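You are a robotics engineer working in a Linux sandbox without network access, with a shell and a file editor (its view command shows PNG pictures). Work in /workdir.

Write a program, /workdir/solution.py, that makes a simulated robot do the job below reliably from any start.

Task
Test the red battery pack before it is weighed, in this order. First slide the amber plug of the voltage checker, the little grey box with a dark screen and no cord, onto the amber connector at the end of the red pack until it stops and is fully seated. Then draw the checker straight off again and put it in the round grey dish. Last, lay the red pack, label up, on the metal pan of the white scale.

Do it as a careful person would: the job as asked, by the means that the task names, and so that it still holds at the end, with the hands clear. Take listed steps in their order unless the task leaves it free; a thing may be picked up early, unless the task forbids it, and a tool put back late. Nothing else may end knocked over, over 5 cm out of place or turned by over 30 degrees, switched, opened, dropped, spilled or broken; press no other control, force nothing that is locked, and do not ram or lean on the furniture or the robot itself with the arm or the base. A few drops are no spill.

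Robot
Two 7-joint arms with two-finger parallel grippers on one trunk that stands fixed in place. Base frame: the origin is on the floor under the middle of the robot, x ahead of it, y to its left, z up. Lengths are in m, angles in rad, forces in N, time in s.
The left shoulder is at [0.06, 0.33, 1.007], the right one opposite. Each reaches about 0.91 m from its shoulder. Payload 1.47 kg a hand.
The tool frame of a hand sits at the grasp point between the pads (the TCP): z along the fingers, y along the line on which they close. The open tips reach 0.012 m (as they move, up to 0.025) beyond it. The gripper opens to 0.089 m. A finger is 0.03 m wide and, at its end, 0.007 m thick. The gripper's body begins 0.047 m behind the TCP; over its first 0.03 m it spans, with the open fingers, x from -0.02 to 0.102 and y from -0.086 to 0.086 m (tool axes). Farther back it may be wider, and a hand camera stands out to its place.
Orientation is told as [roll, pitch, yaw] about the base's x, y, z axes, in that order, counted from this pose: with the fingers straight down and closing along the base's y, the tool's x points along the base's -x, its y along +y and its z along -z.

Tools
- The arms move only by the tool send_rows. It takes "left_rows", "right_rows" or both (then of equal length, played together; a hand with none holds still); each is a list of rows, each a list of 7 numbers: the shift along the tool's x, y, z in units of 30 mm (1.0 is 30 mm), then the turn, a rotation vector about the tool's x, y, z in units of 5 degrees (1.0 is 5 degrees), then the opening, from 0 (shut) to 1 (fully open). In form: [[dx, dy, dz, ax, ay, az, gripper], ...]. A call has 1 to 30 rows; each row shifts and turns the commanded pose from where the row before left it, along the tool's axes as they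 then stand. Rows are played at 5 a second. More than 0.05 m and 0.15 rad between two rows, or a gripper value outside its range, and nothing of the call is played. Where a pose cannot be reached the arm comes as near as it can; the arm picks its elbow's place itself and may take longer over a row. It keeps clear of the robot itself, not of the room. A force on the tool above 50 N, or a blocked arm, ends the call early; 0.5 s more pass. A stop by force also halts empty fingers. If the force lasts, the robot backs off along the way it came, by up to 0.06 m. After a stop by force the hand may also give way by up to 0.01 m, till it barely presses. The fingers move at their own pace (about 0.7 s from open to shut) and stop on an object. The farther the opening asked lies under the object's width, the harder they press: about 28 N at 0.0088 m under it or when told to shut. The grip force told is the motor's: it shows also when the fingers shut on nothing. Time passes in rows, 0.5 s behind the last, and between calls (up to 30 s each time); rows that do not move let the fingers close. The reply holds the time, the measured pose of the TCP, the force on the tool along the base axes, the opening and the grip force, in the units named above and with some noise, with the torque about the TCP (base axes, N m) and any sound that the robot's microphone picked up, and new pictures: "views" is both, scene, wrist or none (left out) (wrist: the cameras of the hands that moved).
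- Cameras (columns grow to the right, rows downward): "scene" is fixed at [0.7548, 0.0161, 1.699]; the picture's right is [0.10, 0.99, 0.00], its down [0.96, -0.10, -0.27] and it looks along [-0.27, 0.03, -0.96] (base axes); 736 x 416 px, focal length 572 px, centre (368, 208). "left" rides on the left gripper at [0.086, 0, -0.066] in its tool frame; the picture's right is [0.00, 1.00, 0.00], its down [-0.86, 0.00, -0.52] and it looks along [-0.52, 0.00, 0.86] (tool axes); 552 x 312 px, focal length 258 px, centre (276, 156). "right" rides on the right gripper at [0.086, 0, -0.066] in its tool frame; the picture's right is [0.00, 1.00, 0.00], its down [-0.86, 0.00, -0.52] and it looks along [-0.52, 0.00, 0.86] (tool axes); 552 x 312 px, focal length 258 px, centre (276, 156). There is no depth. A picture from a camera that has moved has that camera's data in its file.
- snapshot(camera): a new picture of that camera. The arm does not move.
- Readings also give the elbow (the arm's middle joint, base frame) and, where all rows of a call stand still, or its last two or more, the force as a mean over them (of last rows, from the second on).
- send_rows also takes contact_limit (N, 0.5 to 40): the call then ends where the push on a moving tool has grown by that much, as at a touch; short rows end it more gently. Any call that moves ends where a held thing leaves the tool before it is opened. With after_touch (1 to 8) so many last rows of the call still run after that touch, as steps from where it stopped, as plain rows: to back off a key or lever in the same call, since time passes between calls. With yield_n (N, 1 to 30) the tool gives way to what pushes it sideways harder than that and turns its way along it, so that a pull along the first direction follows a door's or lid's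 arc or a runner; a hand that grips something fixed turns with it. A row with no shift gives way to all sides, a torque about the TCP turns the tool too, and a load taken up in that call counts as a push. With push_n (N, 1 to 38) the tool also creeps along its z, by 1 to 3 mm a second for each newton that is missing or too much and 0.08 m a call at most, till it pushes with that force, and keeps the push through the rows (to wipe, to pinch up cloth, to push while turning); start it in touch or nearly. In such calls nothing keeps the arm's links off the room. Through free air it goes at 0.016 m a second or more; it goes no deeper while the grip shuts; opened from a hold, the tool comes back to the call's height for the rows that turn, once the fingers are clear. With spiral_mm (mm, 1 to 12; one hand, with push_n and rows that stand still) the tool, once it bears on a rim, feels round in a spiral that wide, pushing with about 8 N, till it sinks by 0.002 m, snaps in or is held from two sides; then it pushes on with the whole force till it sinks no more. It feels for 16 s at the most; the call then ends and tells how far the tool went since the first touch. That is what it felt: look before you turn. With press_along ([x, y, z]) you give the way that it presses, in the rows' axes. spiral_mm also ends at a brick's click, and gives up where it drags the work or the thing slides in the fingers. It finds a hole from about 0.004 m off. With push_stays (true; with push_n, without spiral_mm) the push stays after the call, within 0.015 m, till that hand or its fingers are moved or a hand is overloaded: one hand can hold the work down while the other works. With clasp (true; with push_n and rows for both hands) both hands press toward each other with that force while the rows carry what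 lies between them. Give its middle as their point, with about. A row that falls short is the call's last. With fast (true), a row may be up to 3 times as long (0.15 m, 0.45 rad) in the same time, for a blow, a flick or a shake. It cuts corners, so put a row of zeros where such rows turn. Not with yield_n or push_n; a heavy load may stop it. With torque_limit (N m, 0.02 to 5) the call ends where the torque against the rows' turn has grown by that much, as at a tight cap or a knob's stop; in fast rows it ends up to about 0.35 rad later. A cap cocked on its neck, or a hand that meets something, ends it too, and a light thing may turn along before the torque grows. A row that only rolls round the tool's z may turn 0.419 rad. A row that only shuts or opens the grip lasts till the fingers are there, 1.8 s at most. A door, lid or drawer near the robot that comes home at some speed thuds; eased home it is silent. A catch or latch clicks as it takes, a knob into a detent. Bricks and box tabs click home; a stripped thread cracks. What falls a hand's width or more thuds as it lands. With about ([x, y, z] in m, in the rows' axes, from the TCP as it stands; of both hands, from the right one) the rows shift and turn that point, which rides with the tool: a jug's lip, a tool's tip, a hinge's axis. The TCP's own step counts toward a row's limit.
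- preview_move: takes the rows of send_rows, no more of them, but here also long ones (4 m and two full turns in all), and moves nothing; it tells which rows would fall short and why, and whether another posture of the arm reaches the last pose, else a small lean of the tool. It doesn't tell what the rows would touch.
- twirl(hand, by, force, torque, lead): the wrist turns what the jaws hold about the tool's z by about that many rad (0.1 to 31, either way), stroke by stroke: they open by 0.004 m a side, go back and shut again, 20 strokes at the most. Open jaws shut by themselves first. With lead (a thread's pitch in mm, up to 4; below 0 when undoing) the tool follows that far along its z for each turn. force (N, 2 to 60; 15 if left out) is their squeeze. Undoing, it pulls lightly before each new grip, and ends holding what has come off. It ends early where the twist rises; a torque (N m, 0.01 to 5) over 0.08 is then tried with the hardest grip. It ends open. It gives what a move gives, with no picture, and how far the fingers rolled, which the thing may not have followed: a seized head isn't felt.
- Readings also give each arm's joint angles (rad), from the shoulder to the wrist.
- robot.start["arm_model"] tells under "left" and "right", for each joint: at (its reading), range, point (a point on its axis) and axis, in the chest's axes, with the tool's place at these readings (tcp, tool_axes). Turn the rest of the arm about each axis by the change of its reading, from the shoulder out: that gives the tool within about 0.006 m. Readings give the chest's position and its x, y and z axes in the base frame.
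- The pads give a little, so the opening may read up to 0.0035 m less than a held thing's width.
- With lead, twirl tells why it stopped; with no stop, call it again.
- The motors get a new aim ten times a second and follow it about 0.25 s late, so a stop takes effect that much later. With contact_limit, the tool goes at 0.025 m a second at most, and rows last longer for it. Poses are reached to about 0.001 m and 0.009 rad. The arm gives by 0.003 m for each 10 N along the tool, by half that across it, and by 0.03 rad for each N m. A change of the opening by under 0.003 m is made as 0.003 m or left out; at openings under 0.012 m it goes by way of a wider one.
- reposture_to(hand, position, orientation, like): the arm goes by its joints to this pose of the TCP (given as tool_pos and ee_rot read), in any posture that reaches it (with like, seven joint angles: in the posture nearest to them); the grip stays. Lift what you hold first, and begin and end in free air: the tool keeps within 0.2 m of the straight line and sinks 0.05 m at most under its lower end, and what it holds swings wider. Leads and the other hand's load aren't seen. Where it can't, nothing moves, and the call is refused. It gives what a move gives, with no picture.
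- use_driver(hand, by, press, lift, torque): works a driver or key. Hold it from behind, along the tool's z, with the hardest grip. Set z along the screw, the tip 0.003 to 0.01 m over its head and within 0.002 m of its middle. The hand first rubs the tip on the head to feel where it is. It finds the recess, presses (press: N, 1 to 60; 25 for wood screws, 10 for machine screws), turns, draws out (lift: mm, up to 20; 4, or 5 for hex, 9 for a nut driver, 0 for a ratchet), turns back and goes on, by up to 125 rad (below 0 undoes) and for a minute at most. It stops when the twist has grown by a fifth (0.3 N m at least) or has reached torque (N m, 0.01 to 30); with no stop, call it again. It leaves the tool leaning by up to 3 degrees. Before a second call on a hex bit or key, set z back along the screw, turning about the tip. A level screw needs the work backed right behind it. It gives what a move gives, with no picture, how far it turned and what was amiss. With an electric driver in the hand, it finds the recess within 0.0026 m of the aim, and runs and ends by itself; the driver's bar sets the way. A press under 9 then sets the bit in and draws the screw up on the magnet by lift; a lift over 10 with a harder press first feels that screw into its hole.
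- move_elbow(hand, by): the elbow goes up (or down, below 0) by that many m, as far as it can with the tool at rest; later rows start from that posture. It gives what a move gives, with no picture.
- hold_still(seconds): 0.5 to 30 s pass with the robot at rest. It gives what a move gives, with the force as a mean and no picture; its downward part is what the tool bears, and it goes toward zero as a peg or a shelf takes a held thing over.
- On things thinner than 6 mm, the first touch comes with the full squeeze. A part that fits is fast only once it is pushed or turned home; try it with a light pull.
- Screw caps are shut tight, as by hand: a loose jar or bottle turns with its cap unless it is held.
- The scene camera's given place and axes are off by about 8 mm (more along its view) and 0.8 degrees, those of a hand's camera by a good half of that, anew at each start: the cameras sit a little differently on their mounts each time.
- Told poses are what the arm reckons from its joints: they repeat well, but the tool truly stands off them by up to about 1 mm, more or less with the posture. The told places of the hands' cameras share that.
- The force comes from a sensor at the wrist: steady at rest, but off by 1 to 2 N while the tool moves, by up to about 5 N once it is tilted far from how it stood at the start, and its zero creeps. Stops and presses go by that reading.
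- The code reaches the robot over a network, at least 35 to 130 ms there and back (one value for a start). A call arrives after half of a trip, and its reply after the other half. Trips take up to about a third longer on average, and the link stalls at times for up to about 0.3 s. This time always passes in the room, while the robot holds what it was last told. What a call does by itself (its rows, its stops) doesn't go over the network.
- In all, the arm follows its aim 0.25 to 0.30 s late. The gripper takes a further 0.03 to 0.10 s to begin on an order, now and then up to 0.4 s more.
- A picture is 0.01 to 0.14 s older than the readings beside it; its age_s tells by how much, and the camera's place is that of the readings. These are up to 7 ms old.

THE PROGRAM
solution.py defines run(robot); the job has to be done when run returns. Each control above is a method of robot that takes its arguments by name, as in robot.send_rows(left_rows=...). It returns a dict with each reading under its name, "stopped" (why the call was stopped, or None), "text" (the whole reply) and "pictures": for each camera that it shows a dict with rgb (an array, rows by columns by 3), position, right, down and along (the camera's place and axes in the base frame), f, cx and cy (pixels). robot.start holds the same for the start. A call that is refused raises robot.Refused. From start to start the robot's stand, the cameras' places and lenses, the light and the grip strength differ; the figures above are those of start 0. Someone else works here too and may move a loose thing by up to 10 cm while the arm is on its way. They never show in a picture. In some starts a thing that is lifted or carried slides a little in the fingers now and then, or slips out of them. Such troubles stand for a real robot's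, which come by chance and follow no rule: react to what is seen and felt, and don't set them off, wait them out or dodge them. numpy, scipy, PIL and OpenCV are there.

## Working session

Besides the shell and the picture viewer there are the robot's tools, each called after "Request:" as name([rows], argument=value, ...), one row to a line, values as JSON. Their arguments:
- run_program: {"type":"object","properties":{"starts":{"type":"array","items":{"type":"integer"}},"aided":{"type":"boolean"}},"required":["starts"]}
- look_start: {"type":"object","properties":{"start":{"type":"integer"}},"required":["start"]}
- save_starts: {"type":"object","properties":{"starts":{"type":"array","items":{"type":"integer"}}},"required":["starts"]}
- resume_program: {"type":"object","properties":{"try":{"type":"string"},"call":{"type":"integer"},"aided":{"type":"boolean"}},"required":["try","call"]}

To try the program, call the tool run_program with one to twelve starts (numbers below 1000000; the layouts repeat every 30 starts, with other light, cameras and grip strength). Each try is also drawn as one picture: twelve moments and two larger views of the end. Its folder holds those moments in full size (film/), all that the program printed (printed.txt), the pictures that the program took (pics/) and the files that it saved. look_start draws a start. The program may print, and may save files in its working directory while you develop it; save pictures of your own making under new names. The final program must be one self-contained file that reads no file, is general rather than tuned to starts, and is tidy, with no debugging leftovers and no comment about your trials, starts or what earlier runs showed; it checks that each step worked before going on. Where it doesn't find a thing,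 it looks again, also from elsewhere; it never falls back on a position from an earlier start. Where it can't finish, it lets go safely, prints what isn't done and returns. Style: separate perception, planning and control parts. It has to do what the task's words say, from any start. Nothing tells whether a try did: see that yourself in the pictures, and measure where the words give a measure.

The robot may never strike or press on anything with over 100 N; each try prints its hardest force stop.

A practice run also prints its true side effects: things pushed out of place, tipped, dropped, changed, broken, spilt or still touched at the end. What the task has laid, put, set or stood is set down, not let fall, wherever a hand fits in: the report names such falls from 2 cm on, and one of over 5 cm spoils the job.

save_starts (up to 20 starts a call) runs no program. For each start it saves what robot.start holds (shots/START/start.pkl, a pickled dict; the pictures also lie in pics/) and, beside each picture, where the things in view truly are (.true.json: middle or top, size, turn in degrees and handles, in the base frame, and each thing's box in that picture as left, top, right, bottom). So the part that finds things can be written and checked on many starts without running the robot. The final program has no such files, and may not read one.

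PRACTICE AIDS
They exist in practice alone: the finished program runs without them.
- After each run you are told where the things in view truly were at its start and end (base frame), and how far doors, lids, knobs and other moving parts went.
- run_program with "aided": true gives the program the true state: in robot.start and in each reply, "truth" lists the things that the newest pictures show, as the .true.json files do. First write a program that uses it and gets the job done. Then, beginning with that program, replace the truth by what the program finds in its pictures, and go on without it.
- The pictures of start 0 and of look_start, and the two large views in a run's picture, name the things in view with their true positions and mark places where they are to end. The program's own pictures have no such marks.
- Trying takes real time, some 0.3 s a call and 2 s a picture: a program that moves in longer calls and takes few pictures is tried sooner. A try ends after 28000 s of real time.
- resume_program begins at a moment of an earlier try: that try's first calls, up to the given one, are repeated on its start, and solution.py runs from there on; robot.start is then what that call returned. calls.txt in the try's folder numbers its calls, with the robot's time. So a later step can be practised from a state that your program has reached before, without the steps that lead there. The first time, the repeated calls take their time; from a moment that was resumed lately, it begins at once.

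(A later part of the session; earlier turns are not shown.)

Request:
run_program(starts=[0,2,4,5,6,7], aided=true)

```text
start 0: the program ran to its end; ended at 510 s after 388 calls; force stops 0; side effects: none; picture: runs/013_start0/film.png
truly, at the start (base frame, m): red battery pack middle [0.711, 0.0, 0.76], turned -90.0 degrees; voltage checker middle [0.621, 0.17, 0.756], turned -90.0 degrees; grey parts dish middle [0.59, 0.27, 0.76], turned -90.0 degrees; scale pan top [0.664, -0.21, 0.78], turned -90.0 degrees; scale power button middle [0.572, -0.165, 0.772], slid to -0.0 (shut 0.0, open 0.002); tare button middle [0.572, -0.255, 0.772], slid to -0.0 (shut 0.0, open 0.002); bench scale middle [0.64, -0.21, 0.761], turned -90.0 degrees; scale pan middle [0.664, -0.21, 0.778], slid to 0.0001 (shut -0.001, open 0.004)
truly, at the end (base frame, m): red battery pack middle [0.664, -0.209, 0.791], turned 179.0 degrees; voltage checker middle [0.588, 0.267, 0.758], turned 175.0 degrees; grey parts dish middle [0.591, 0.271, 0.76], turned -90.0 degrees; scale pan top [0.664, -0.21, 0.78], turned -90.0 degrees; tare button middle [0.572, -0.255, 0.772], slid to -0.0 (shut 0.0, open 0.002); scale power button middle [0.572, -0.165, 0.772], slid to -0.0 (shut 0.0, open 0.002); bench scale middle [0.64, -0.21, 0.761], turned -90.0 degrees; scale pan middle [0.664, -0.21, 0.778], slid to 0.0003 (shut -0.001, open 0.004)
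truly, parts that move: scale power button slides from 0 (shut) to 2 (open) mm: -0 at the start, -0 to -0 on the way, -0 at the end; tare button slides from 0 (shut) to 2 (open) mm: -0 at the start, -0 to -0 on the way, -0 at the end; scale pan slides from -1 (shut) to 4 (open) mm: 0.1 at the start, 0.1 to 0.3 on the way, 0.3 at the end; pliers handle turns from 0 (shut) to 35 (open) degrees: -0 at the start, -0 to -0 on the way, -0 at the end
Setback: the left hand fell short of its goal
Setback: the checker slid in the fingers
Setback: the checker slid in the fingers
Setback: the checker did not come to rest on the bench
Plug pressed home: snap True, screen glow 0.25
Setback: the checker could not be set down
Done: the pack is tested and on the pan, and the checker is in the dish.

start 2: the program ran to its end; ended at 252 s after 212 calls; force stops 0; side effects: none; picture: runs/013_start2/film.png
truly, at the start (base frame, m): red battery pack middle [0.711, -0.05, 0.76], turned -90.0 degrees; voltage checker middle [0.621, 0.12, 0.756], turned -90.0 degrees; grey parts dish middle [0.59, 0.22, 0.76], turned -90.0 degrees; scale pan top [0.664, -0.26, 0.78], turned -90.0 degrees; scale power button middle [0.572, -0.215, 0.772], slid to -0.0 (shut 0.0, open 0.002); tare button middle [0.572, -0.305, 0.772], slid to -0.0 (shut 0.0, open 0.002); bench scale middle [0.64, -0.26, 0.761], turned -90.0 degrees; scale pan middle [0.664, -0.26, 0.778], slid to 0.0001 (shut -0.001, open 0.004)
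truly, at the end (base frame, m): red battery pack middle [0.664, -0.258, 0.791], turned -179.0 degrees; voltage checker middle [0.59, 0.216, 0.758], turned 180.0 degrees; grey parts dish middle [0.591, 0.22, 0.76], turned -90.0 degrees; scale pan top [0.664, -0.26, 0.78], turned -90.0 degrees; tare button middle [0.572, -0.305, 0.772], slid to -0.0 (shut 0.0, open 0.002); scale power button middle [0.572, -0.215, 0.772], slid to -0.0 (shut 0.0, open 0.002); bench scale middle [0.64, -0.26, 0.761], turned -90.0 degrees; scale pan middle [0.664, -0.26, 0.778], slid to 0.0003 (shut -0.001, open 0.004)
truly, parts that move: scale power button slides from 0 (shut) to 2 (open) mm: -0 at the start, -0 to -0 on the way, -0 at the end; tare button slides from 0 (shut) to 2 (open) mm: -0 at the start, -0 to -0 on the way, -0 at the end; scale pan slides from -1 (shut) to 4 (open) mm: 0.1 at the start, 0.1 to 0.4 on the way, 0.3 at the end; motor bell turns from 0 (shut) to 360 (open) degrees: 0 at the start, 0 to 0 on the way, 0 at the end; pliers handle turns from 0 (shut) to 35 (open) degrees: -0 at the start, -0 to -0 on the way, -0 at the end
Setback: the checker slid in the fingers
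Plug pressed home: snap True, screen glow 0.26
Done: the pack is tested and on the pan, and the checker is in the dish.

start 4: the program ran to its end; ended at 516 s after 390 calls; force stops 0; side effects: none; picture: runs/013_start4/film.png
truly, at the start (base frame, m): red battery pack middle [0.711, -0.1, 0.76], turned -90.0 degrees; voltage checker middle [0.621, 0.07, 0.756], turned -90.0 degrees; grey parts dish middle [0.59, 0.17, 0.76], turned -90.0 degrees; scale pan top [0.664, -0.31, 0.78], turned -90.0 degrees; scale power button middle [0.572, -0.265, 0.772], slid to -0.0 (shut 0.0, open 0.002); tare button middle [0.572, -0.355, 0.772], slid to -0.0 (shut 0.0, open 0.002); bench scale middle [0.64, -0.31, 0.761], turned -90.0 degrees; scale pan middle [0.664, -0.31, 0.778], slid to 0.0001 (shut -0.001, open 0.004)
truly, at the end (base frame, m): red battery pack middle [0.611, -0.064, 0.76], turned -180.0 degrees; voltage checker middle [0.61, 0.029, 0.756], turned -180.0 degrees; grey parts dish middle [0.59, 0.17, 0.76], turned -90.0 degrees; scale pan top [0.664, -0.31, 0.78], turned -90.0 degrees; tare button middle [0.572, -0.355, 0.772], slid to -0.0 (shut 0.0, open 0.002); scale power button middle [0.572, -0.265, 0.772], slid to -0.0 (shut 0.0, open 0.002); bench scale middle [0.64, -0.31, 0.761], turned -90.0 degrees; scale pan middle [0.664, -0.31, 0.778], slid to 0.0001 (shut -0.001, open 0.004)
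truly, parts that move: scale power button slides from 0 (shut) to 2 (open) mm: -0 at the start, -0 to -0 on the way, -0 at the end; tare button slides from 0 (shut) to 2 (open) mm: -0 at the start, -0 to -0 on the way, -0 at the end; scale pan slides from -1 (shut) to 4 (open) mm: 0.1 at the start, 0.1 to 0.1 on the way, 0.1 at the end; motor bell turns from 0 (shut) to 360 (open) degrees: 0 at the start, 0 to 0 on the way, 0 at the end; pliers handle turns from 0 (shut) to 35 (open) degrees: -0 at the start, -0 to -0 on the way, -0 at the end
Setback: the checker slid in the fingers
Setback: the checker slid in the fingers
Setback: the checker slid in the fingers
Setback: the checker slid in the fingers
Setback: the checker slid in the fingers
Setback: the checker slid in the fingers
Not done: seat the checker's plug on the pack's connector; draw the checker off again; put the checker in the dish; lay the pack on the scale's pan.

start 5: the program ran to its end; ended at 170 s after 134 calls; force stops 0; side effects: none; picture: runs/013_start5/film.png
truly, at the start (base frame, m): red battery pack middle [0.711, -0.05, 0.76], turned -90.0 degrees; voltage checker middle [0.621, 0.12, 0.756], turned -90.0 degrees; grey parts dish middle [0.59, 0.22, 0.76], turned -90.0 degrees; scale pan top [0.664, -0.26, 0.78], turned -90.0 degrees; scale power button middle [0.572, -0.215, 0.772], slid to -0.0 (shut 0.0, open 0.002); tare button middle [0.572, -0.305, 0.772], slid to -0.0 (shut 0.0, open 0.002); bench scale middle [0.64, -0.26, 0.761], turned -90.0 degrees; scale pan middle [0.664, -0.26, 0.778], slid to 0.0001 (shut -0.001, open 0.004)
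truly, at the end (base frame, m): red battery pack middle [0.664, -0.259, 0.791], turned -179.0 degrees; voltage checker middle [0.591, 0.218, 0.758], turned -179.0 degrees; grey parts dish middle [0.591, 0.22, 0.76], turned -90.0 degrees; scale pan top [0.664, -0.26, 0.78], turned -90.0 degrees; tare button middle [0.572, -0.305, 0.772], slid to -0.0 (shut 0.0, open 0.002); scale power button middle [0.572, -0.215, 0.772], slid to -0.0 (shut 0.0, open 0.002); bench scale middle [0.64, -0.26, 0.761], turned -90.0 degrees; scale pan middle [0.664, -0.26, 0.778], slid to 0.0003 (shut -0.001, open 0.004)
truly, parts that move: scale power button slides from 0 (shut) to 2 (open) mm: -0 at the start, -0 to -0 on the way, -0 at the end; tare button slides from 0 (shut) to 2 (open) mm: -0 at the start, -0 to -0 on the way, -0 at the end; scale pan slides from -1 (shut) to 4 (open) mm: 0.1 at the start, 0.1 to 0.4 on the way, 0.3 at the end; motor bell turns from 0 (shut) to 360 (open) degrees: 0 at the start, 0 to 0 on the way, 0 at the end; motor bell turns from 0 (shut) to 360 (open) degrees: 0 at the start, 0 to 0 on the way, 0 at the end; motor bell turns from 0 (shut) to 360 (open) degrees: 0 at the start, 0 to 0 on the way, 0 at the end; pliers handle turns from 0 (shut) to 35 (open) degrees: -0 at the start, -0 to -0 on the way, -0 at the end
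Plug pressed home: snap True, screen glow 0.24
Done: the pack is tested and on the pan, and the checker is in the dish.

start 6: the program ran to its end; ended at 242 s after 200 calls; force stops 0; side effects: none; picture: runs/013_start6/film.png
truly, at the start (base frame, m): red battery pack middle [0.711, 0.0, 0.76], turned -90.0 degrees; voltage checker middle [0.621, 0.17, 0.756], turned -90.0 degrees; grey parts dish middle [0.59, 0.27, 0.76], turned -90.0 degrees; scale pan top [0.664, -0.21, 0.78], turned -90.0 degrees; scale power button middle [0.572, -0.165, 0.772], slid to -0.0 (shut 0.0, open 0.002); tare button middle [0.572, -0.255, 0.772], slid to -0.0 (shut 0.0, open 0.002); bench scale middle [0.64, -0.21, 0.761], turned -90.0 degrees; scale pan middle [0.664, -0.21, 0.778], slid to 0.0001 (shut -0.001, open 0.004)
truly, at the end (base frame, m): red battery pack middle [0.663, -0.211, 0.791], turned -179.0 degrees; voltage checker middle [0.59, 0.271, 0.758], turned -180.0 degrees; grey parts dish middle [0.59, 0.272, 0.76], turned -90.0 degrees; scale pan top [0.664, -0.21, 0.78], turned -90.0 degrees; tare button middle [0.572, -0.255, 0.772], slid to -0.0 (shut 0.0, open 0.002); scale power button middle [0.572, -0.165, 0.772], slid to -0.0 (shut 0.0, open 0.002); bench scale middle [0.64, -0.21, 0.761], turned -90.0 degrees; scale pan middle [0.664, -0.21, 0.778], slid to 0.0003 (shut -0.001, open 0.004)
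truly, parts that move: scale power button slides from 0 (shut) to 2 (open) mm: -0 at the start, -0 to -0 on the way, -0 at the end; tare button slides from 0 (shut) to 2 (open) mm: -0 at the start, -0 to -0 on the way, -0 at the end; scale pan slides from -1 (shut) to 4 (open) mm: 0.1 at the start, 0.1 to 0.3 on the way, 0.3 at the end; motor bell turns from 0 (shut) to 360 (open) degrees: 0 at the start, 0 to 0 on the way, 0 at the end; motor bell turns from 0 (shut) to 360 (open) degrees: 0 at the start, 0 to 0 on the way, 0 at the end; motor bell turns from 0 (shut) to 360 (open) degrees: 0 at the start, 0 to 0 on the way, 0 at the end; pliers handle turns from 0 (shut) to 35 (open) degrees: -0 at the start, -0 to -0 on the way, -0 at the end
Setback: the checker slid in the fingers
Plug pressed home: snap True, screen glow 0.24
Done: the pack is tested and on the pan, and the checker is in the dish.

start 7: the program ran to its end; ended at 345 s after 260 calls; force stops 0; side effects: none; picture: runs/013_start7/film.png
truly, at the start (base frame, m): red battery pack middle [0.711, -0.1, 0.76], turned -90.0 degrees; voltage checker middle [0.621, 0.07, 0.756], turned -90.0 degrees; grey parts dish middle [0.59, 0.17, 0.76], turned -90.0 degrees; scale pan top [0.664, -0.31, 0.78], turned -90.0 degrees; scale power button middle [0.572, -0.265, 0.772], slid to -0.0 (shut 0.0, open 0.002); tare button middle [0.572, -0.355, 0.772], slid to -0.0 (shut 0.0, open 0.002); bench scale middle [0.64, -0.31, 0.761], turned -90.0 degrees; scale pan middle [0.664, -0.31, 0.778], slid to 0.0001 (shut -0.001, open 0.004)
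truly, at the end (base frame, m): red battery pack middle [0.665, -0.306, 0.791], turned 177.0 degrees; voltage checker middle [0.59, 0.178, 0.758], turned 177.0 degrees; grey parts dish middle [0.589, 0.177, 0.76], turned -90.0 degrees; scale pan top [0.664, -0.31, 0.78], turned -90.0 degrees; tare button middle [0.572, -0.355, 0.772], slid to -0.0 (shut 0.0, open 0.002); scale power button middle [0.572, -0.265, 0.772], slid to -0.0 (shut 0.0, open 0.002); bench scale middle [0.64, -0.31, 0.761], turned -90.0 degrees; scale pan middle [0.664, -0.31, 0.778], slid to 0.0003 (shut -0.001, open 0.004)
truly, parts that move: scale power button slides from 0 (shut) to 2 (open) mm: -0 at the start, -0 to -0 on the way, -0 at the end; tare button slides from 0 (shut) to 2 (open) mm: -0 at the start, -0 to -0 on the way, -0 at the end; scale pan slides from -1 (shut) to 4 (open) mm: 0.1 at the start, 0.1 to 0.4 on the way, 0.3 at the end; pliers handle turns from 0 (shut) to 35 (open) degrees: -0 at the start, -0 to -0 on the way, -0 at the end
Setback: the left hand fell short of its goal
Setback: the checker slid in the fingers
Plug pressed home: snap True, screen glow 0.26
Done: the pack is tested and on the pan, and the checker is in the dish.
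```

```bash
cd /workdir; ls; ls runs; wc -l src/*.py; cat dev/build.sh; cat src/p1.py
```

```text
__pycache__
dev
pics
runs
shots
solution.py
src
start0
v
003_start0
004_start0
005_start3
006_start3
007_start3
008_start3
009_start3
010_start3
011_start0
011_start1
011_start2
011_start4
011_start5
011_start6
011_start7
011_start8
012_start1
013_start0
013_start2
013_start4
013_start5
013_start6
013_start7
  456 src/p1.py
  354 src/p1_old.py
  659 src/p2.py
 1469 total
cd /workdir
if [ "$1" = final ]; then cat src/p1.py src/p2.py > solution.py; else cat src/p1.py src/p2.py dev/trace.py > solution.py; fi
python -m py_compile solution.py && wc -l solution.py
"""Tests the red pack with the voltage checker, stows the checker and lays the pack on the scale.

Lengths are in m, forces in N, and headings, yaws and tilts in degrees.
"""
import itertools
from dataclasses import dataclass

import cv2
import numpy as np
from scipy.spatial.transform import Rotation

# =============================================================================
# Geometry
# =============================================================================

UP = np.array([0.0, 0.0, 1.0])
FINGERS_DOWN = np.diag([-1.0, 1.0, -1.0])


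def unit(v):
    return v / np.maximum(np.linalg.norm(v, axis=-1, keepdims=True), 1e-12)


def flat_distance(a, b):
    return np.linalg.norm(a[:2] - b[:2])


def turn(axis, degrees):
    return Rotation.from_euler(axis, degrees, degrees=True).as_matrix()


def wrap(degrees):
    return (degrees + 180.0) % 360.0 - 180.0


@dataclass
class Pose:
    """A frame: its origin, and its axes as the columns of a matrix."""
    p: np.ndarray
    R: np.ndarray

    @staticmethod
    def level(x, y, z, heading):
        return Pose(np.array([x, y, z], float), turn("z", heading))

    @property
    def heading(self):
        return np.degrees(np.arctan2(self.R[1, 0], self.R[0, 0]))

    def __matmul__(self, other):
        return Pose(self.place(other.p), self.R @ other.R)

    def inverse(self):
        return Pose(-self.R.T @ self.p, self.R.T)

    def place(self, points):
        return np.asarray(points, float) @ self.R.T + self.p

    def shifted(self, by):
        return Pose(self.p + np.asarray(by, float), self.R)

    def nudged(self, step):
        """Shifted by step[:3] and turned by step[3:], both in its own axes."""
        return self @ Pose(step[:3], Rotation.from_rotvec(step[3:]).as_matrix())

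    def angle_to(self, other):
        return np.degrees(Rotation.from_matrix(self.R.T @ other.R).magnitude())

    def is_near(self, other, distance, angle):
        return np.linalg.norm(self.p - other.p) < distance and self.angle_to(other) < angle


def offset(x=0.0, y=0.0, z=0.0):
    return Pose.level(x, y, z, 0.0)


@dataclass
class Box:
    pose: Pose
    size: tuple

    def carried_by(self, frame):
        return Box(frame @ self.pose, self.size)

    def hides(self, points, eye, shrink=0.0):
        local, half = self.pose.inverse(), np.array(self.size) / 2 - shrink
        points = local.place(points)
        ray = local.place(eye) - points + 1e-9
        low, high = (-half - points) / ray, (half - points) / ray
        enter, leave = np.minimum(low, high).max(-1), np.maximum(low, high).min(-1)
        return (enter < leave) & (leave > 0) & (enter < 1)

    def gap_to(self, points):
        """Distance of the points from the box as seen from above."""
        local = self.pose.inverse().place(points)[..., :2]
        return np.linalg.norm(np.maximum(np.abs(local) - np.array(self.size[:2]) / 2, 0), axis=-1)


def tool_axes(yaw, tilt, roll=0.0):
    """At yaw 0 the hand's camera is on the robot's side; tilt leans the hand toward its camera."""
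    return turn("ZYX", [yaw, -tilt, roll]) @ FINGERS_DOWN


def tool_angles(axes):
    """Yaw, tilt and roll; the yaw runs from 0 to 360, as the wrist cannot pass yaw 0."""
    yaw, pitch, roll = Rotation.from_matrix(axes @ FINGERS_DOWN).as_euler("ZYX", degrees=True)
    return np.array([yaw % 360, -pitch, roll])


def finger_reach(opening):
    """How far the fingertips stand out beyond the TCP."""
    return np.interp(opening, (0.0, 0.027, 0.036, 0.045, 0.053, 0.071, 0.089),
                     (0.025, 0.0255, 0.0249, 0.0239, 0.0226, 0.0185, 0.0128))


def hand_boxes(opening):
    """Fingers, their links and the gripper's body in the tool frame, a little oversize."""
    tip, boxes = finger_reach(opening), [Box(offset(0, 0, -0.13), (0.06, 0.17, 0.165))]
    for side in (-1, 1):
        boxes += [Box(offset(0, side * (opening / 2 + 0.004), tip - 0.02), (0.033, 0.012, 0.041)),
                  Box(offset(0, side * (opening / 2 + 0.018), tip - 0.055), (0.036, 0.04, 0.04))]
    return boxes


# =============================================================================
# Perception: edge models of the things
# =============================================================================

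# How log(R, G, B) steps from outside an outline to inside it; 1 is a clear edge.
REDDER = (2.0, -2.0, 0.0)
LESS_RED = (-2.0, 2.0, 0.0)
DARKER = (-1.0, -1.2, -1.0)
A_SHADE_DARKER = (-2.5, -2.5, -2.5)
A_SHADE_LIGHTER = (2.5, 2.5, 2.5)
MORE_AMBER = (5.0, -3.5, -1.5)
ANY_STEP = (0.0, 0.0, 0.0)
ANY_STEP_GAIN = 4.0


def straight_edge(start, end, outward, count, faces=(UP, -UP), radius=0.0):
    """Samples of an edge that shows wherever just one of its two faces does."""
    start, end = np.array(start, float), np.array(end, float)
    return [(start + (end - start) * (i + 0.5) / count, unit(end - start),
             np.array(outward, float), *faces, radius) for i in range(count)]


def box_edges(box, radius, spacing):
    half, eye, samples = np.array(box.size) / 2 - radius, np.eye(3), []
    for along, a, b in itertools.product(range(3), (-1, 1), (-1, 1)):
        first, second = a * eye[(along + 1) % 3], b * eye[(along + 2) % 3]
        middle, arm = box.pose.p + half * (first + second), half * eye[along]
        count = max(1, round(2 * half[along] / spacing))
        samples += straight_edge(middle - arm, middle + arm, first + second, count,
                                 (first, second), radius)
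    return samples


def patch_edges(centre, size, spacing):
    half, samples = np.array([*size, 0.0]) / 2, []
    for along, side in itertools.product(range(2), (-1, 1)):
        outward, arm = side * np.eye(3)[1 - along], half * np.eye(3)[along]
        middle = centre + half * outward
        samples += straight_edge(middle - arm, middle + arm, outward,
                                 max(2, round(size[along] / spacing)))
    return samples


def ring_edges(centre, radius, count, wall=0.0):
    """Samples of a level circle, at the foot of a wall of this slope if one is given."""
    spokes = [turn("z", 360 * i / count)[:, 0] for i in range(count)]
    return [(centre + radius * s, np.cross(UP, s), s, UP - wall * s, -UP, 0.0) for s in spokes]


def open_finger_edges():
    samples = []
    for side in (-1, 1):
        for start, end, outward, count in (
                ((-0.011, 0.0445, 0.0111), (0.011, 0.0445, 0.0111), (0, 0, 1), 8),
                ((-0.0145, 0.0445, -0.012), (-0.0145, 0.0445, 0.008), (-1, 0, 0), 8),
                ((0.0152, 0.047, 0.0108), (0.0152, 0.0505, 0.0108), (0, 0, 1), 4),
                ((0.0152, 0.052, -0.003), (0.0152, 0.052, 0.008), (0, 1, 0), 6),
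                ((0.0152, 0.053, -0.019), (0.0152, 0.053, -0.009), (0, 1, 0), 6)):
            samples += straight_edge(*(np.array([start, end, outward]) * (1, side, 1)), count)
    return samples


class Shape:
    """The outlines of a thing in its own frame: x ahead, z up from its foot."""

    def __init__(self, name, outlines, bounds=None, solids=(), grain=0.002, is_round=False):
        self.name, self.bounds, self.solids = name, bounds, solids
        self.grain, self.is_round = grain, is_round
        samples = [(*s, step, part) for part, (edges, step) in enumerate(outlines) for s in edges]
        (self.point, self.tangent, self.outward, self.face_a, self.face_b, self.radius,
         self.step, self.part) = (np.array(column) for column in zip(*samples))

    def outline(self, eye):
        """Index, place and outward direction of the edge samples seen from eye."""
        ray = eye - self.point
        shown = ((ray * self.face_a).sum(1) > 0) != ((ray * self.face_b).sum(1) > 0)
        across = unit(np.cross(self.tangent, ray))
        across *= np.sign((across * self.outward).sum(1))[:, None]
        points = self.point + self.radius[:, None] * across
        for solid in self.solids:
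            shown &= ~solid.hides(points, eye, shrink=0.0012)
        return np.flatnonzero(shown), points[shown], across[shown]


class Block(Shape):
    """A rounded box with a dark patch on top and an amber connector at its +x end."""

    def __init__(self, name, size, radius, nose, patch_x, patch_size, steps):
        self.length, self.width, self.height = size
        self.nose = self.length / 2 + nose
        self.patch = Box(offset(patch_x, 0, self.height), (*patch_size, 0.0))
        body = Box(offset(z=self.height / 2), size)
        connector = Box(offset(self.nose - nose / 2, 0, self.height / 2), (nose, 0.0157, 0.008))
        edges = (box_edges(body, radius, 0.004), patch_edges(self.patch.pose.p, patch_size, 0.004),
                 box_edges(connector, 0.0005, 0.003))
        bounds = Box(offset(nose / 2, 0, self.height / 2), np.add(size, (nose, 0, 0)))
        super().__init__(name, zip(edges, steps), bounds, (body, connector))


PACK = Block("red pack", (0.072, 0.0337, 0.021), 0.004, 0.011, 0.0056, (0.0432, 0.0246),
             (REDDER, LESS_RED, ANY_STEP))
CHECKER = Block("checker", (0.0485, 0.032, 0.013), 0.003, 0.010, -0.002, (0.0124, 0.0266),
                (DARKER, DARKER, MORE_AMBER))

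DISH_RADIUS, DISH_HEIGHT, DISH_FLOOR = 0.046, 0.020, 0.002
DISH = Shape("dish", [
    (ring_edges((0, 0, DISH_HEIGHT), DISH_RADIUS, 20), A_SHADE_LIGHTER),
    (ring_edges((0, 0, DISH_HEIGHT), DISH_RADIUS - 0.0022, 40), A_SHADE_DARKER),
    (ring_edges((0, 0, DISH_FLOOR), 0.0347, 40, wall=2.0), ANY_STEP),
], Box(offset(z=DISH_HEIGHT / 2), (2 * DISH_RADIUS, 2 * DISH_RADIUS, DISH_HEIGHT)), is_round=True)

# The scale's frame lies under the middle of its pan; its keys are toward -x.
PAN_SIZE, PAN_HEIGHT = 0.124, 0.030
PAN = Box(offset(z=PAN_HEIGHT - 0.002), (PAN_SIZE, PAN_SIZE, 0.004))
SCALE_BODY = Box(offset(-0.024, 0, 0.011), (0.180, 0.130, 0.022))
SCALE = Shape("scale", [
    (box_edges(SCALE_BODY, 0.005, 0.016), ANY_STEP),
    (patch_edges((0, 0, PAN_HEIGHT), (PAN_SIZE, PAN_SIZE), 0.014), ANY_STEP),
    (ring_edges((-0.092, -0.045, 0.023), 0.008, 8)
     + ring_edges((-0.092, 0.045, 0.023), 0.008, 8), DARKER),
    (patch_edges((-0.092, 0, 0.022), (0.020, 0.050), 0.010), ANY_STEP),
], Box(offset(-0.024, 0, PAN_HEIGHT / 2), (0.180, 0.130, PAN_HEIGHT)), (SCALE_BODY, PAN), 0.003)

OPEN_FINGERS = Shape("fingers", [(open_finger_edges(), DARKER)])


# =============================================================================
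# Perception: finding the models in pictures
# =============================================================================

def told_camera(picture):
    axes = np.array([picture[k] for k in ("right", "down", "along")], float).T
    return Pose(np.array(picture["position"], float), Rotation.from_matrix(axes).as_matrix())


class View:
    """A picture, its camera (axes: right, down, along) and the boxes that stand in its way."""

    def __init__(self, picture, camera, obstacles=()):
        self.camera, self.obstacles = camera, obstacles
        self.focal = picture["f"]
        self.centre = np.array([picture["cx"], picture["cy"]]) - 0.5
        self.rgb = np.asarray(picture["rgb"], np.float32)
        self.colour = cv2.GaussianBlur(self.rgb, (0, 0), 0.7) + 12.0

    def project(self, points):
        local = self.camera.inverse().place(points)
        return self.centre + self.focal * local[..., :2] / np.maximum(local[..., 2:], 1e-4)

    def sees(self, points):
        pixels = self.project(points)
        seen = ((pixels > 2) & (pixels < np.array(self.rgb.shape[1::-1]) - 3)).all(-1)
        for box in self.obstacles:
            seen[seen] = ~box.hides(points[seen], self.camera.p)
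        return seen

    def colour_at(self, pixels):
        maps = np.clip(pixels, -9, 9999).astype(np.float32)
        return cv2.remap(self.colour, maps, None, cv2.INTER_LINEAR,
                         borderMode=cv2.BORDER_REPLICATE)


def edge_strength(change, step):
    """How well a change of log colour (last axis) answers the expected step."""
    step = np.asarray(step)
    return np.where(step.any(-1), (change * step).sum(-1),
                    ANY_STEP_GAIN * np.linalg.norm(change, axis=-1))


def match_edges(view, shape, pose, reach):
    """For each visible edge sample, the best picture edge within reach (m) across it.

    Returns the samples' indices, offsets (px), strengths, and the offsets'
    derivatives by a nudge of the pose.
    """
    index, points, across = shape.outline(pose.inverse().place(view.camera.p))
    seen = view.sees(pose.place(points))
    index, points, across = index[seen], points[seen], across[seen]
    if len(index) < 8:
        return None
    pixels, tiny = view.project(pose.place(points)), 1e-4
    by_axis = np.stack([view.project(pose.place(points + tiny * axis)) - pixels
                        for axis in np.eye(3)], 1) / tiny
    tangent = unit(np.einsum("nij,ni->nj", by_axis, shape.tangent[index]))
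    normal = tangent[:, ::-1] * (1, -1)
    slope = np.einsum("nij,nj->ni", by_axis, normal)
    sense = np.sign((slope * across).sum(1))[:, None]
    normal, slope = normal * sense, slope * sense

    window = max(1.5, reach * np.median(np.linalg.norm(slope, axis=1)))
    count = int(np.ceil(2 * window)) + 5
    offsets = np.arange(-count, count + 1) / 2
    line = pixels[:, None] + offsets[:, None] * normal[:, None]
    profile = sum(view.colour_at(line + s * tangent[:, None]) for s in (-1, 0, 1)) / 3
    inside, outside, offsets = profile[:, :-4], profile[:, 4:], offsets[2:-2]
    strength = edge_strength(np.log(inside / outside), shape.step[index][:, None])
    peak = (strength[:, 3:-3] >= strength[:, 2:-4]) & (strength[:, 3:-3] >= strength[:, 4:-2])
    liked = np.tanh(strength / 2) * np.exp(-0.25 * (offsets / window) ** 2)
    best = np.where(peak, liked[:, 3:-3], -1).argmax(1) + 3
    rows = np.arange(len(index))
    found = np.clip(strength[rows, best] * peak[rows, best - 3], 0, 1)

    # Log colours tell what an edge is; plain ones tell without bias where it lies.
    change = inside - outside
    steep = np.einsum("nkc,nc->nk", change, change[rows, best])
    best += steep[rows[:, None], best[:, None] + np.arange(-2, 3)].argmax(1) - 2
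    before, at, after = (steep[rows, best + k] for k in (-1, 0, 1))
    fine = np.clip((after - before) / np.maximum(2 * at - before - after, 1e-6), -1, 1) / 4
    return index, offsets[best] + fine, found, np.hstack([slope, np.cross(points, slope)])


@dataclass
class Sighting:
    pose: Pose
    score: float      # share of the visible outline that the picture confirms
    shown: float      # share of the outline that is in view

    @property
    def merit(self):
        return self.score * min(1.0, 0.5 + self.shown)


def fit(view, shape, pose, spread, reach=0.005):
    """Draws a pose onto the picture's edges; spread bounds its six nudges (m, rad)."""
    spread, total = np.array(spread), np.zeros(6)
    for share in (1.0, 0.6, 0.35, 0.2, 0.2):
        matches = match_edges(view, shape, pose, reach * share)
        if matches is None:
            return Sighting(pose, 0.0, 0.0)
        _, shift, strength, slope = matches
        step = np.zeros(6)
        for blur in (8.0, 4.0, 2.0, 1.0, 1.0):
            miss = (shift - slope @ step) / (blur * max(share, 0.5))
            weight = 4 * strength / (1 + miss ** 2)
            step = np.linalg.solve((slope.T * weight) @ slope + np.diag(spread ** -2),
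                                   slope.T @ (weight * shift) - total / spread ** 2)
        pose, total = pose.nudged(step), total + step
    return rate(view, shape, pose)


def rate(view, shape, pose):
    matches = match_edges(view, shape, pose, 0.0008)
    if matches is None:
        return Sighting(pose, 0.0, 0.0)
    index, shift, strength, slope = matches
    slack = np.maximum(1.0, 0.0007 * np.linalg.norm(slope[:, :3], axis=1))
    support = strength * np.exp(-0.5 * (shift / slack) ** 4)
    parts = [shape.part[index] == part for part in np.unique(shape.part[index])]
    score = np.average([support[p].mean() for p in parts], weights=[p.sum() ** 0.5 for p in parts])
    whole = len(shape.outline(pose.inverse().place(view.camera.p))[0])
    return Sighting(pose, score, len(index) / whole)


def candidates(view, shape, rest, area, count=5):
    """Likely poses within area (x0, x1, y0, y1) of a shape that lies as rest does.

    The picture is rectified onto the plane of the shape's top, and the outline
    as seen from above is slid and turned over it.
    """
    index, points, across = shape.outline(rest.inverse().place(rest.p + 100 * UP))
    points, across = rest.place(points), across @ rest.R.T
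    grain, top = shape.grain, np.percentile(points[:, 2], 75)
    pad = int(np.linalg.norm(points[:, :2], axis=1).max() / grain) + 2
    xs, ys = (np.arange(lo - pad * grain, hi + pad * grain, grain)
              for lo, hi in (area[:2], area[2:]))
    plane = np.stack(np.broadcast_arrays(xs[:, None], ys[None, :], top), -1)
    colour = sum(view.colour_at(view.project(plane + np.r_[corner, 0] * grain / 4))
                 for corner in itertools.product((-1, 1), repeat=2)) / 4
    seen = view.sees(plane)
    d_x, d_y = np.gradient(-2 * np.log(colour), axis=(0, 1))
    answers = {}

    def answer(step, sector):
        if (step, sector) not in answers:
            c, s = np.cos(sector * np.pi / 8), np.sin(sector * np.pi / 8)
            match = (edge_strength(c * d_x + s * d_y, np.float32(step))
                     - 0.7 * np.abs(edge_strength(c * d_y - s * d_x, np.float32(step))))
            match = cv2.dilate(np.clip(match * seen, 0, 1).astype(np.float32), np.ones((3, 3)))
            answers[step, sector] = (100 * np.where(seen, match, 0.3)).astype(np.uint16)
        return answers[step, sector]

    rows, columns = len(xs) - 2 * pad, len(ys) - 2 * pad
    headings = [0] if shape.is_round else range(0, 360, 6)
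    scores = np.zeros((len(headings), rows, columns), np.uint16)
    for score, heading in zip(scores, headings):
        cells = np.rint(points @ turn("z", heading).T / grain).astype(int) + pad
        bearings = np.arctan2(across[:, 1], across[:, 0]) + np.radians(heading)
        sectors = np.rint(bearings / (np.pi / 8)).astype(int) % 16
        for (i, j, _), sector, step in zip(cells, sectors, shape.step[index]):
            score += answer(tuple(step), sector)[i:i + rows, j:j + columns]

    best, poses = cv2.blur(scores.max(0).astype(np.float32), (3, 3)), []
    for _ in range(count):
        i, j = np.unravel_index(best.argmax(), best.shape)
        if best[i, j] < 35 * len(index):
            break
        heading = headings[scores[:, i, j].argmax()]
        poses += [Pose.level(xs[i + pad], ys[j + pad], 0, heading + flip) @ rest
                  for flip in ((0,) if shape.is_round else (0, 180))]
        best[max(0, i - 4):i + 5, max(0, j - 4):j + 5] = 0
    return poses


# Spreads of the nudges x, y, z, roll, pitch, yaw that a fit may make.
LYING = (0.02, 0.02, 1e-5, 1e-5, 1e-5, 0.3)
ANY_HEIGHT = (0.02, 0.02, 0.02, 1e-5, 1e-5, 0.3)
IN_FINGERS = (0.005, 0.0005, 0.002, 1e-5, 0.05, 0.005)
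SHIFTED = (0.003, 0.003, 1e-5, 1e-5, 1e-5, 0.003)


def best_of(sightings):
    return max(sightings, key=lambda s: s.merit, default=Sighting(None, 0.0, 0.0))


def search(view, shape, rest, area, spread):
    return best_of(fit(view, shape, pose, spread) for pose in candidates(view, shape, rest, area))


def camera_mount(picture, told):
    """Where a hand's camera sits in the tool frame, judged by the open fingers in its picture."""
    view, spread = View(picture, told), (0.01, 0.01, 0.01, 0.004, 0.004, 0.004)
    guesses = itertools.product((-0.004, 0, 0.004), (-0.004, 0, 0.004), (-0.008, 0, 0.008))
    best = best_of(fit(view, OPEN_FINGERS, offset(*told.R @ guess), spread) for guess in guesses)
    best = fit(view, OPEN_FINGERS, best.pose, spread, reach=0.002)
    return Sighting(best.pose.inverse() @ told, best.score, best.shown)


def screen_glow(view, checker):
    """Share of the checker's screen that glows red."""
    grid = np.mgrid[-0.5:0.5:16j, -0.5:0.5:40j, 0:0:1j].reshape(3, -1).T * CHECKER.patch.size
    red, green, _ = view.colour_at(view.project((checker @ CHECKER.patch.pose).place(grid))[None]).T
    return np.mean((red > 110) & (red > 1.5 * green))
```

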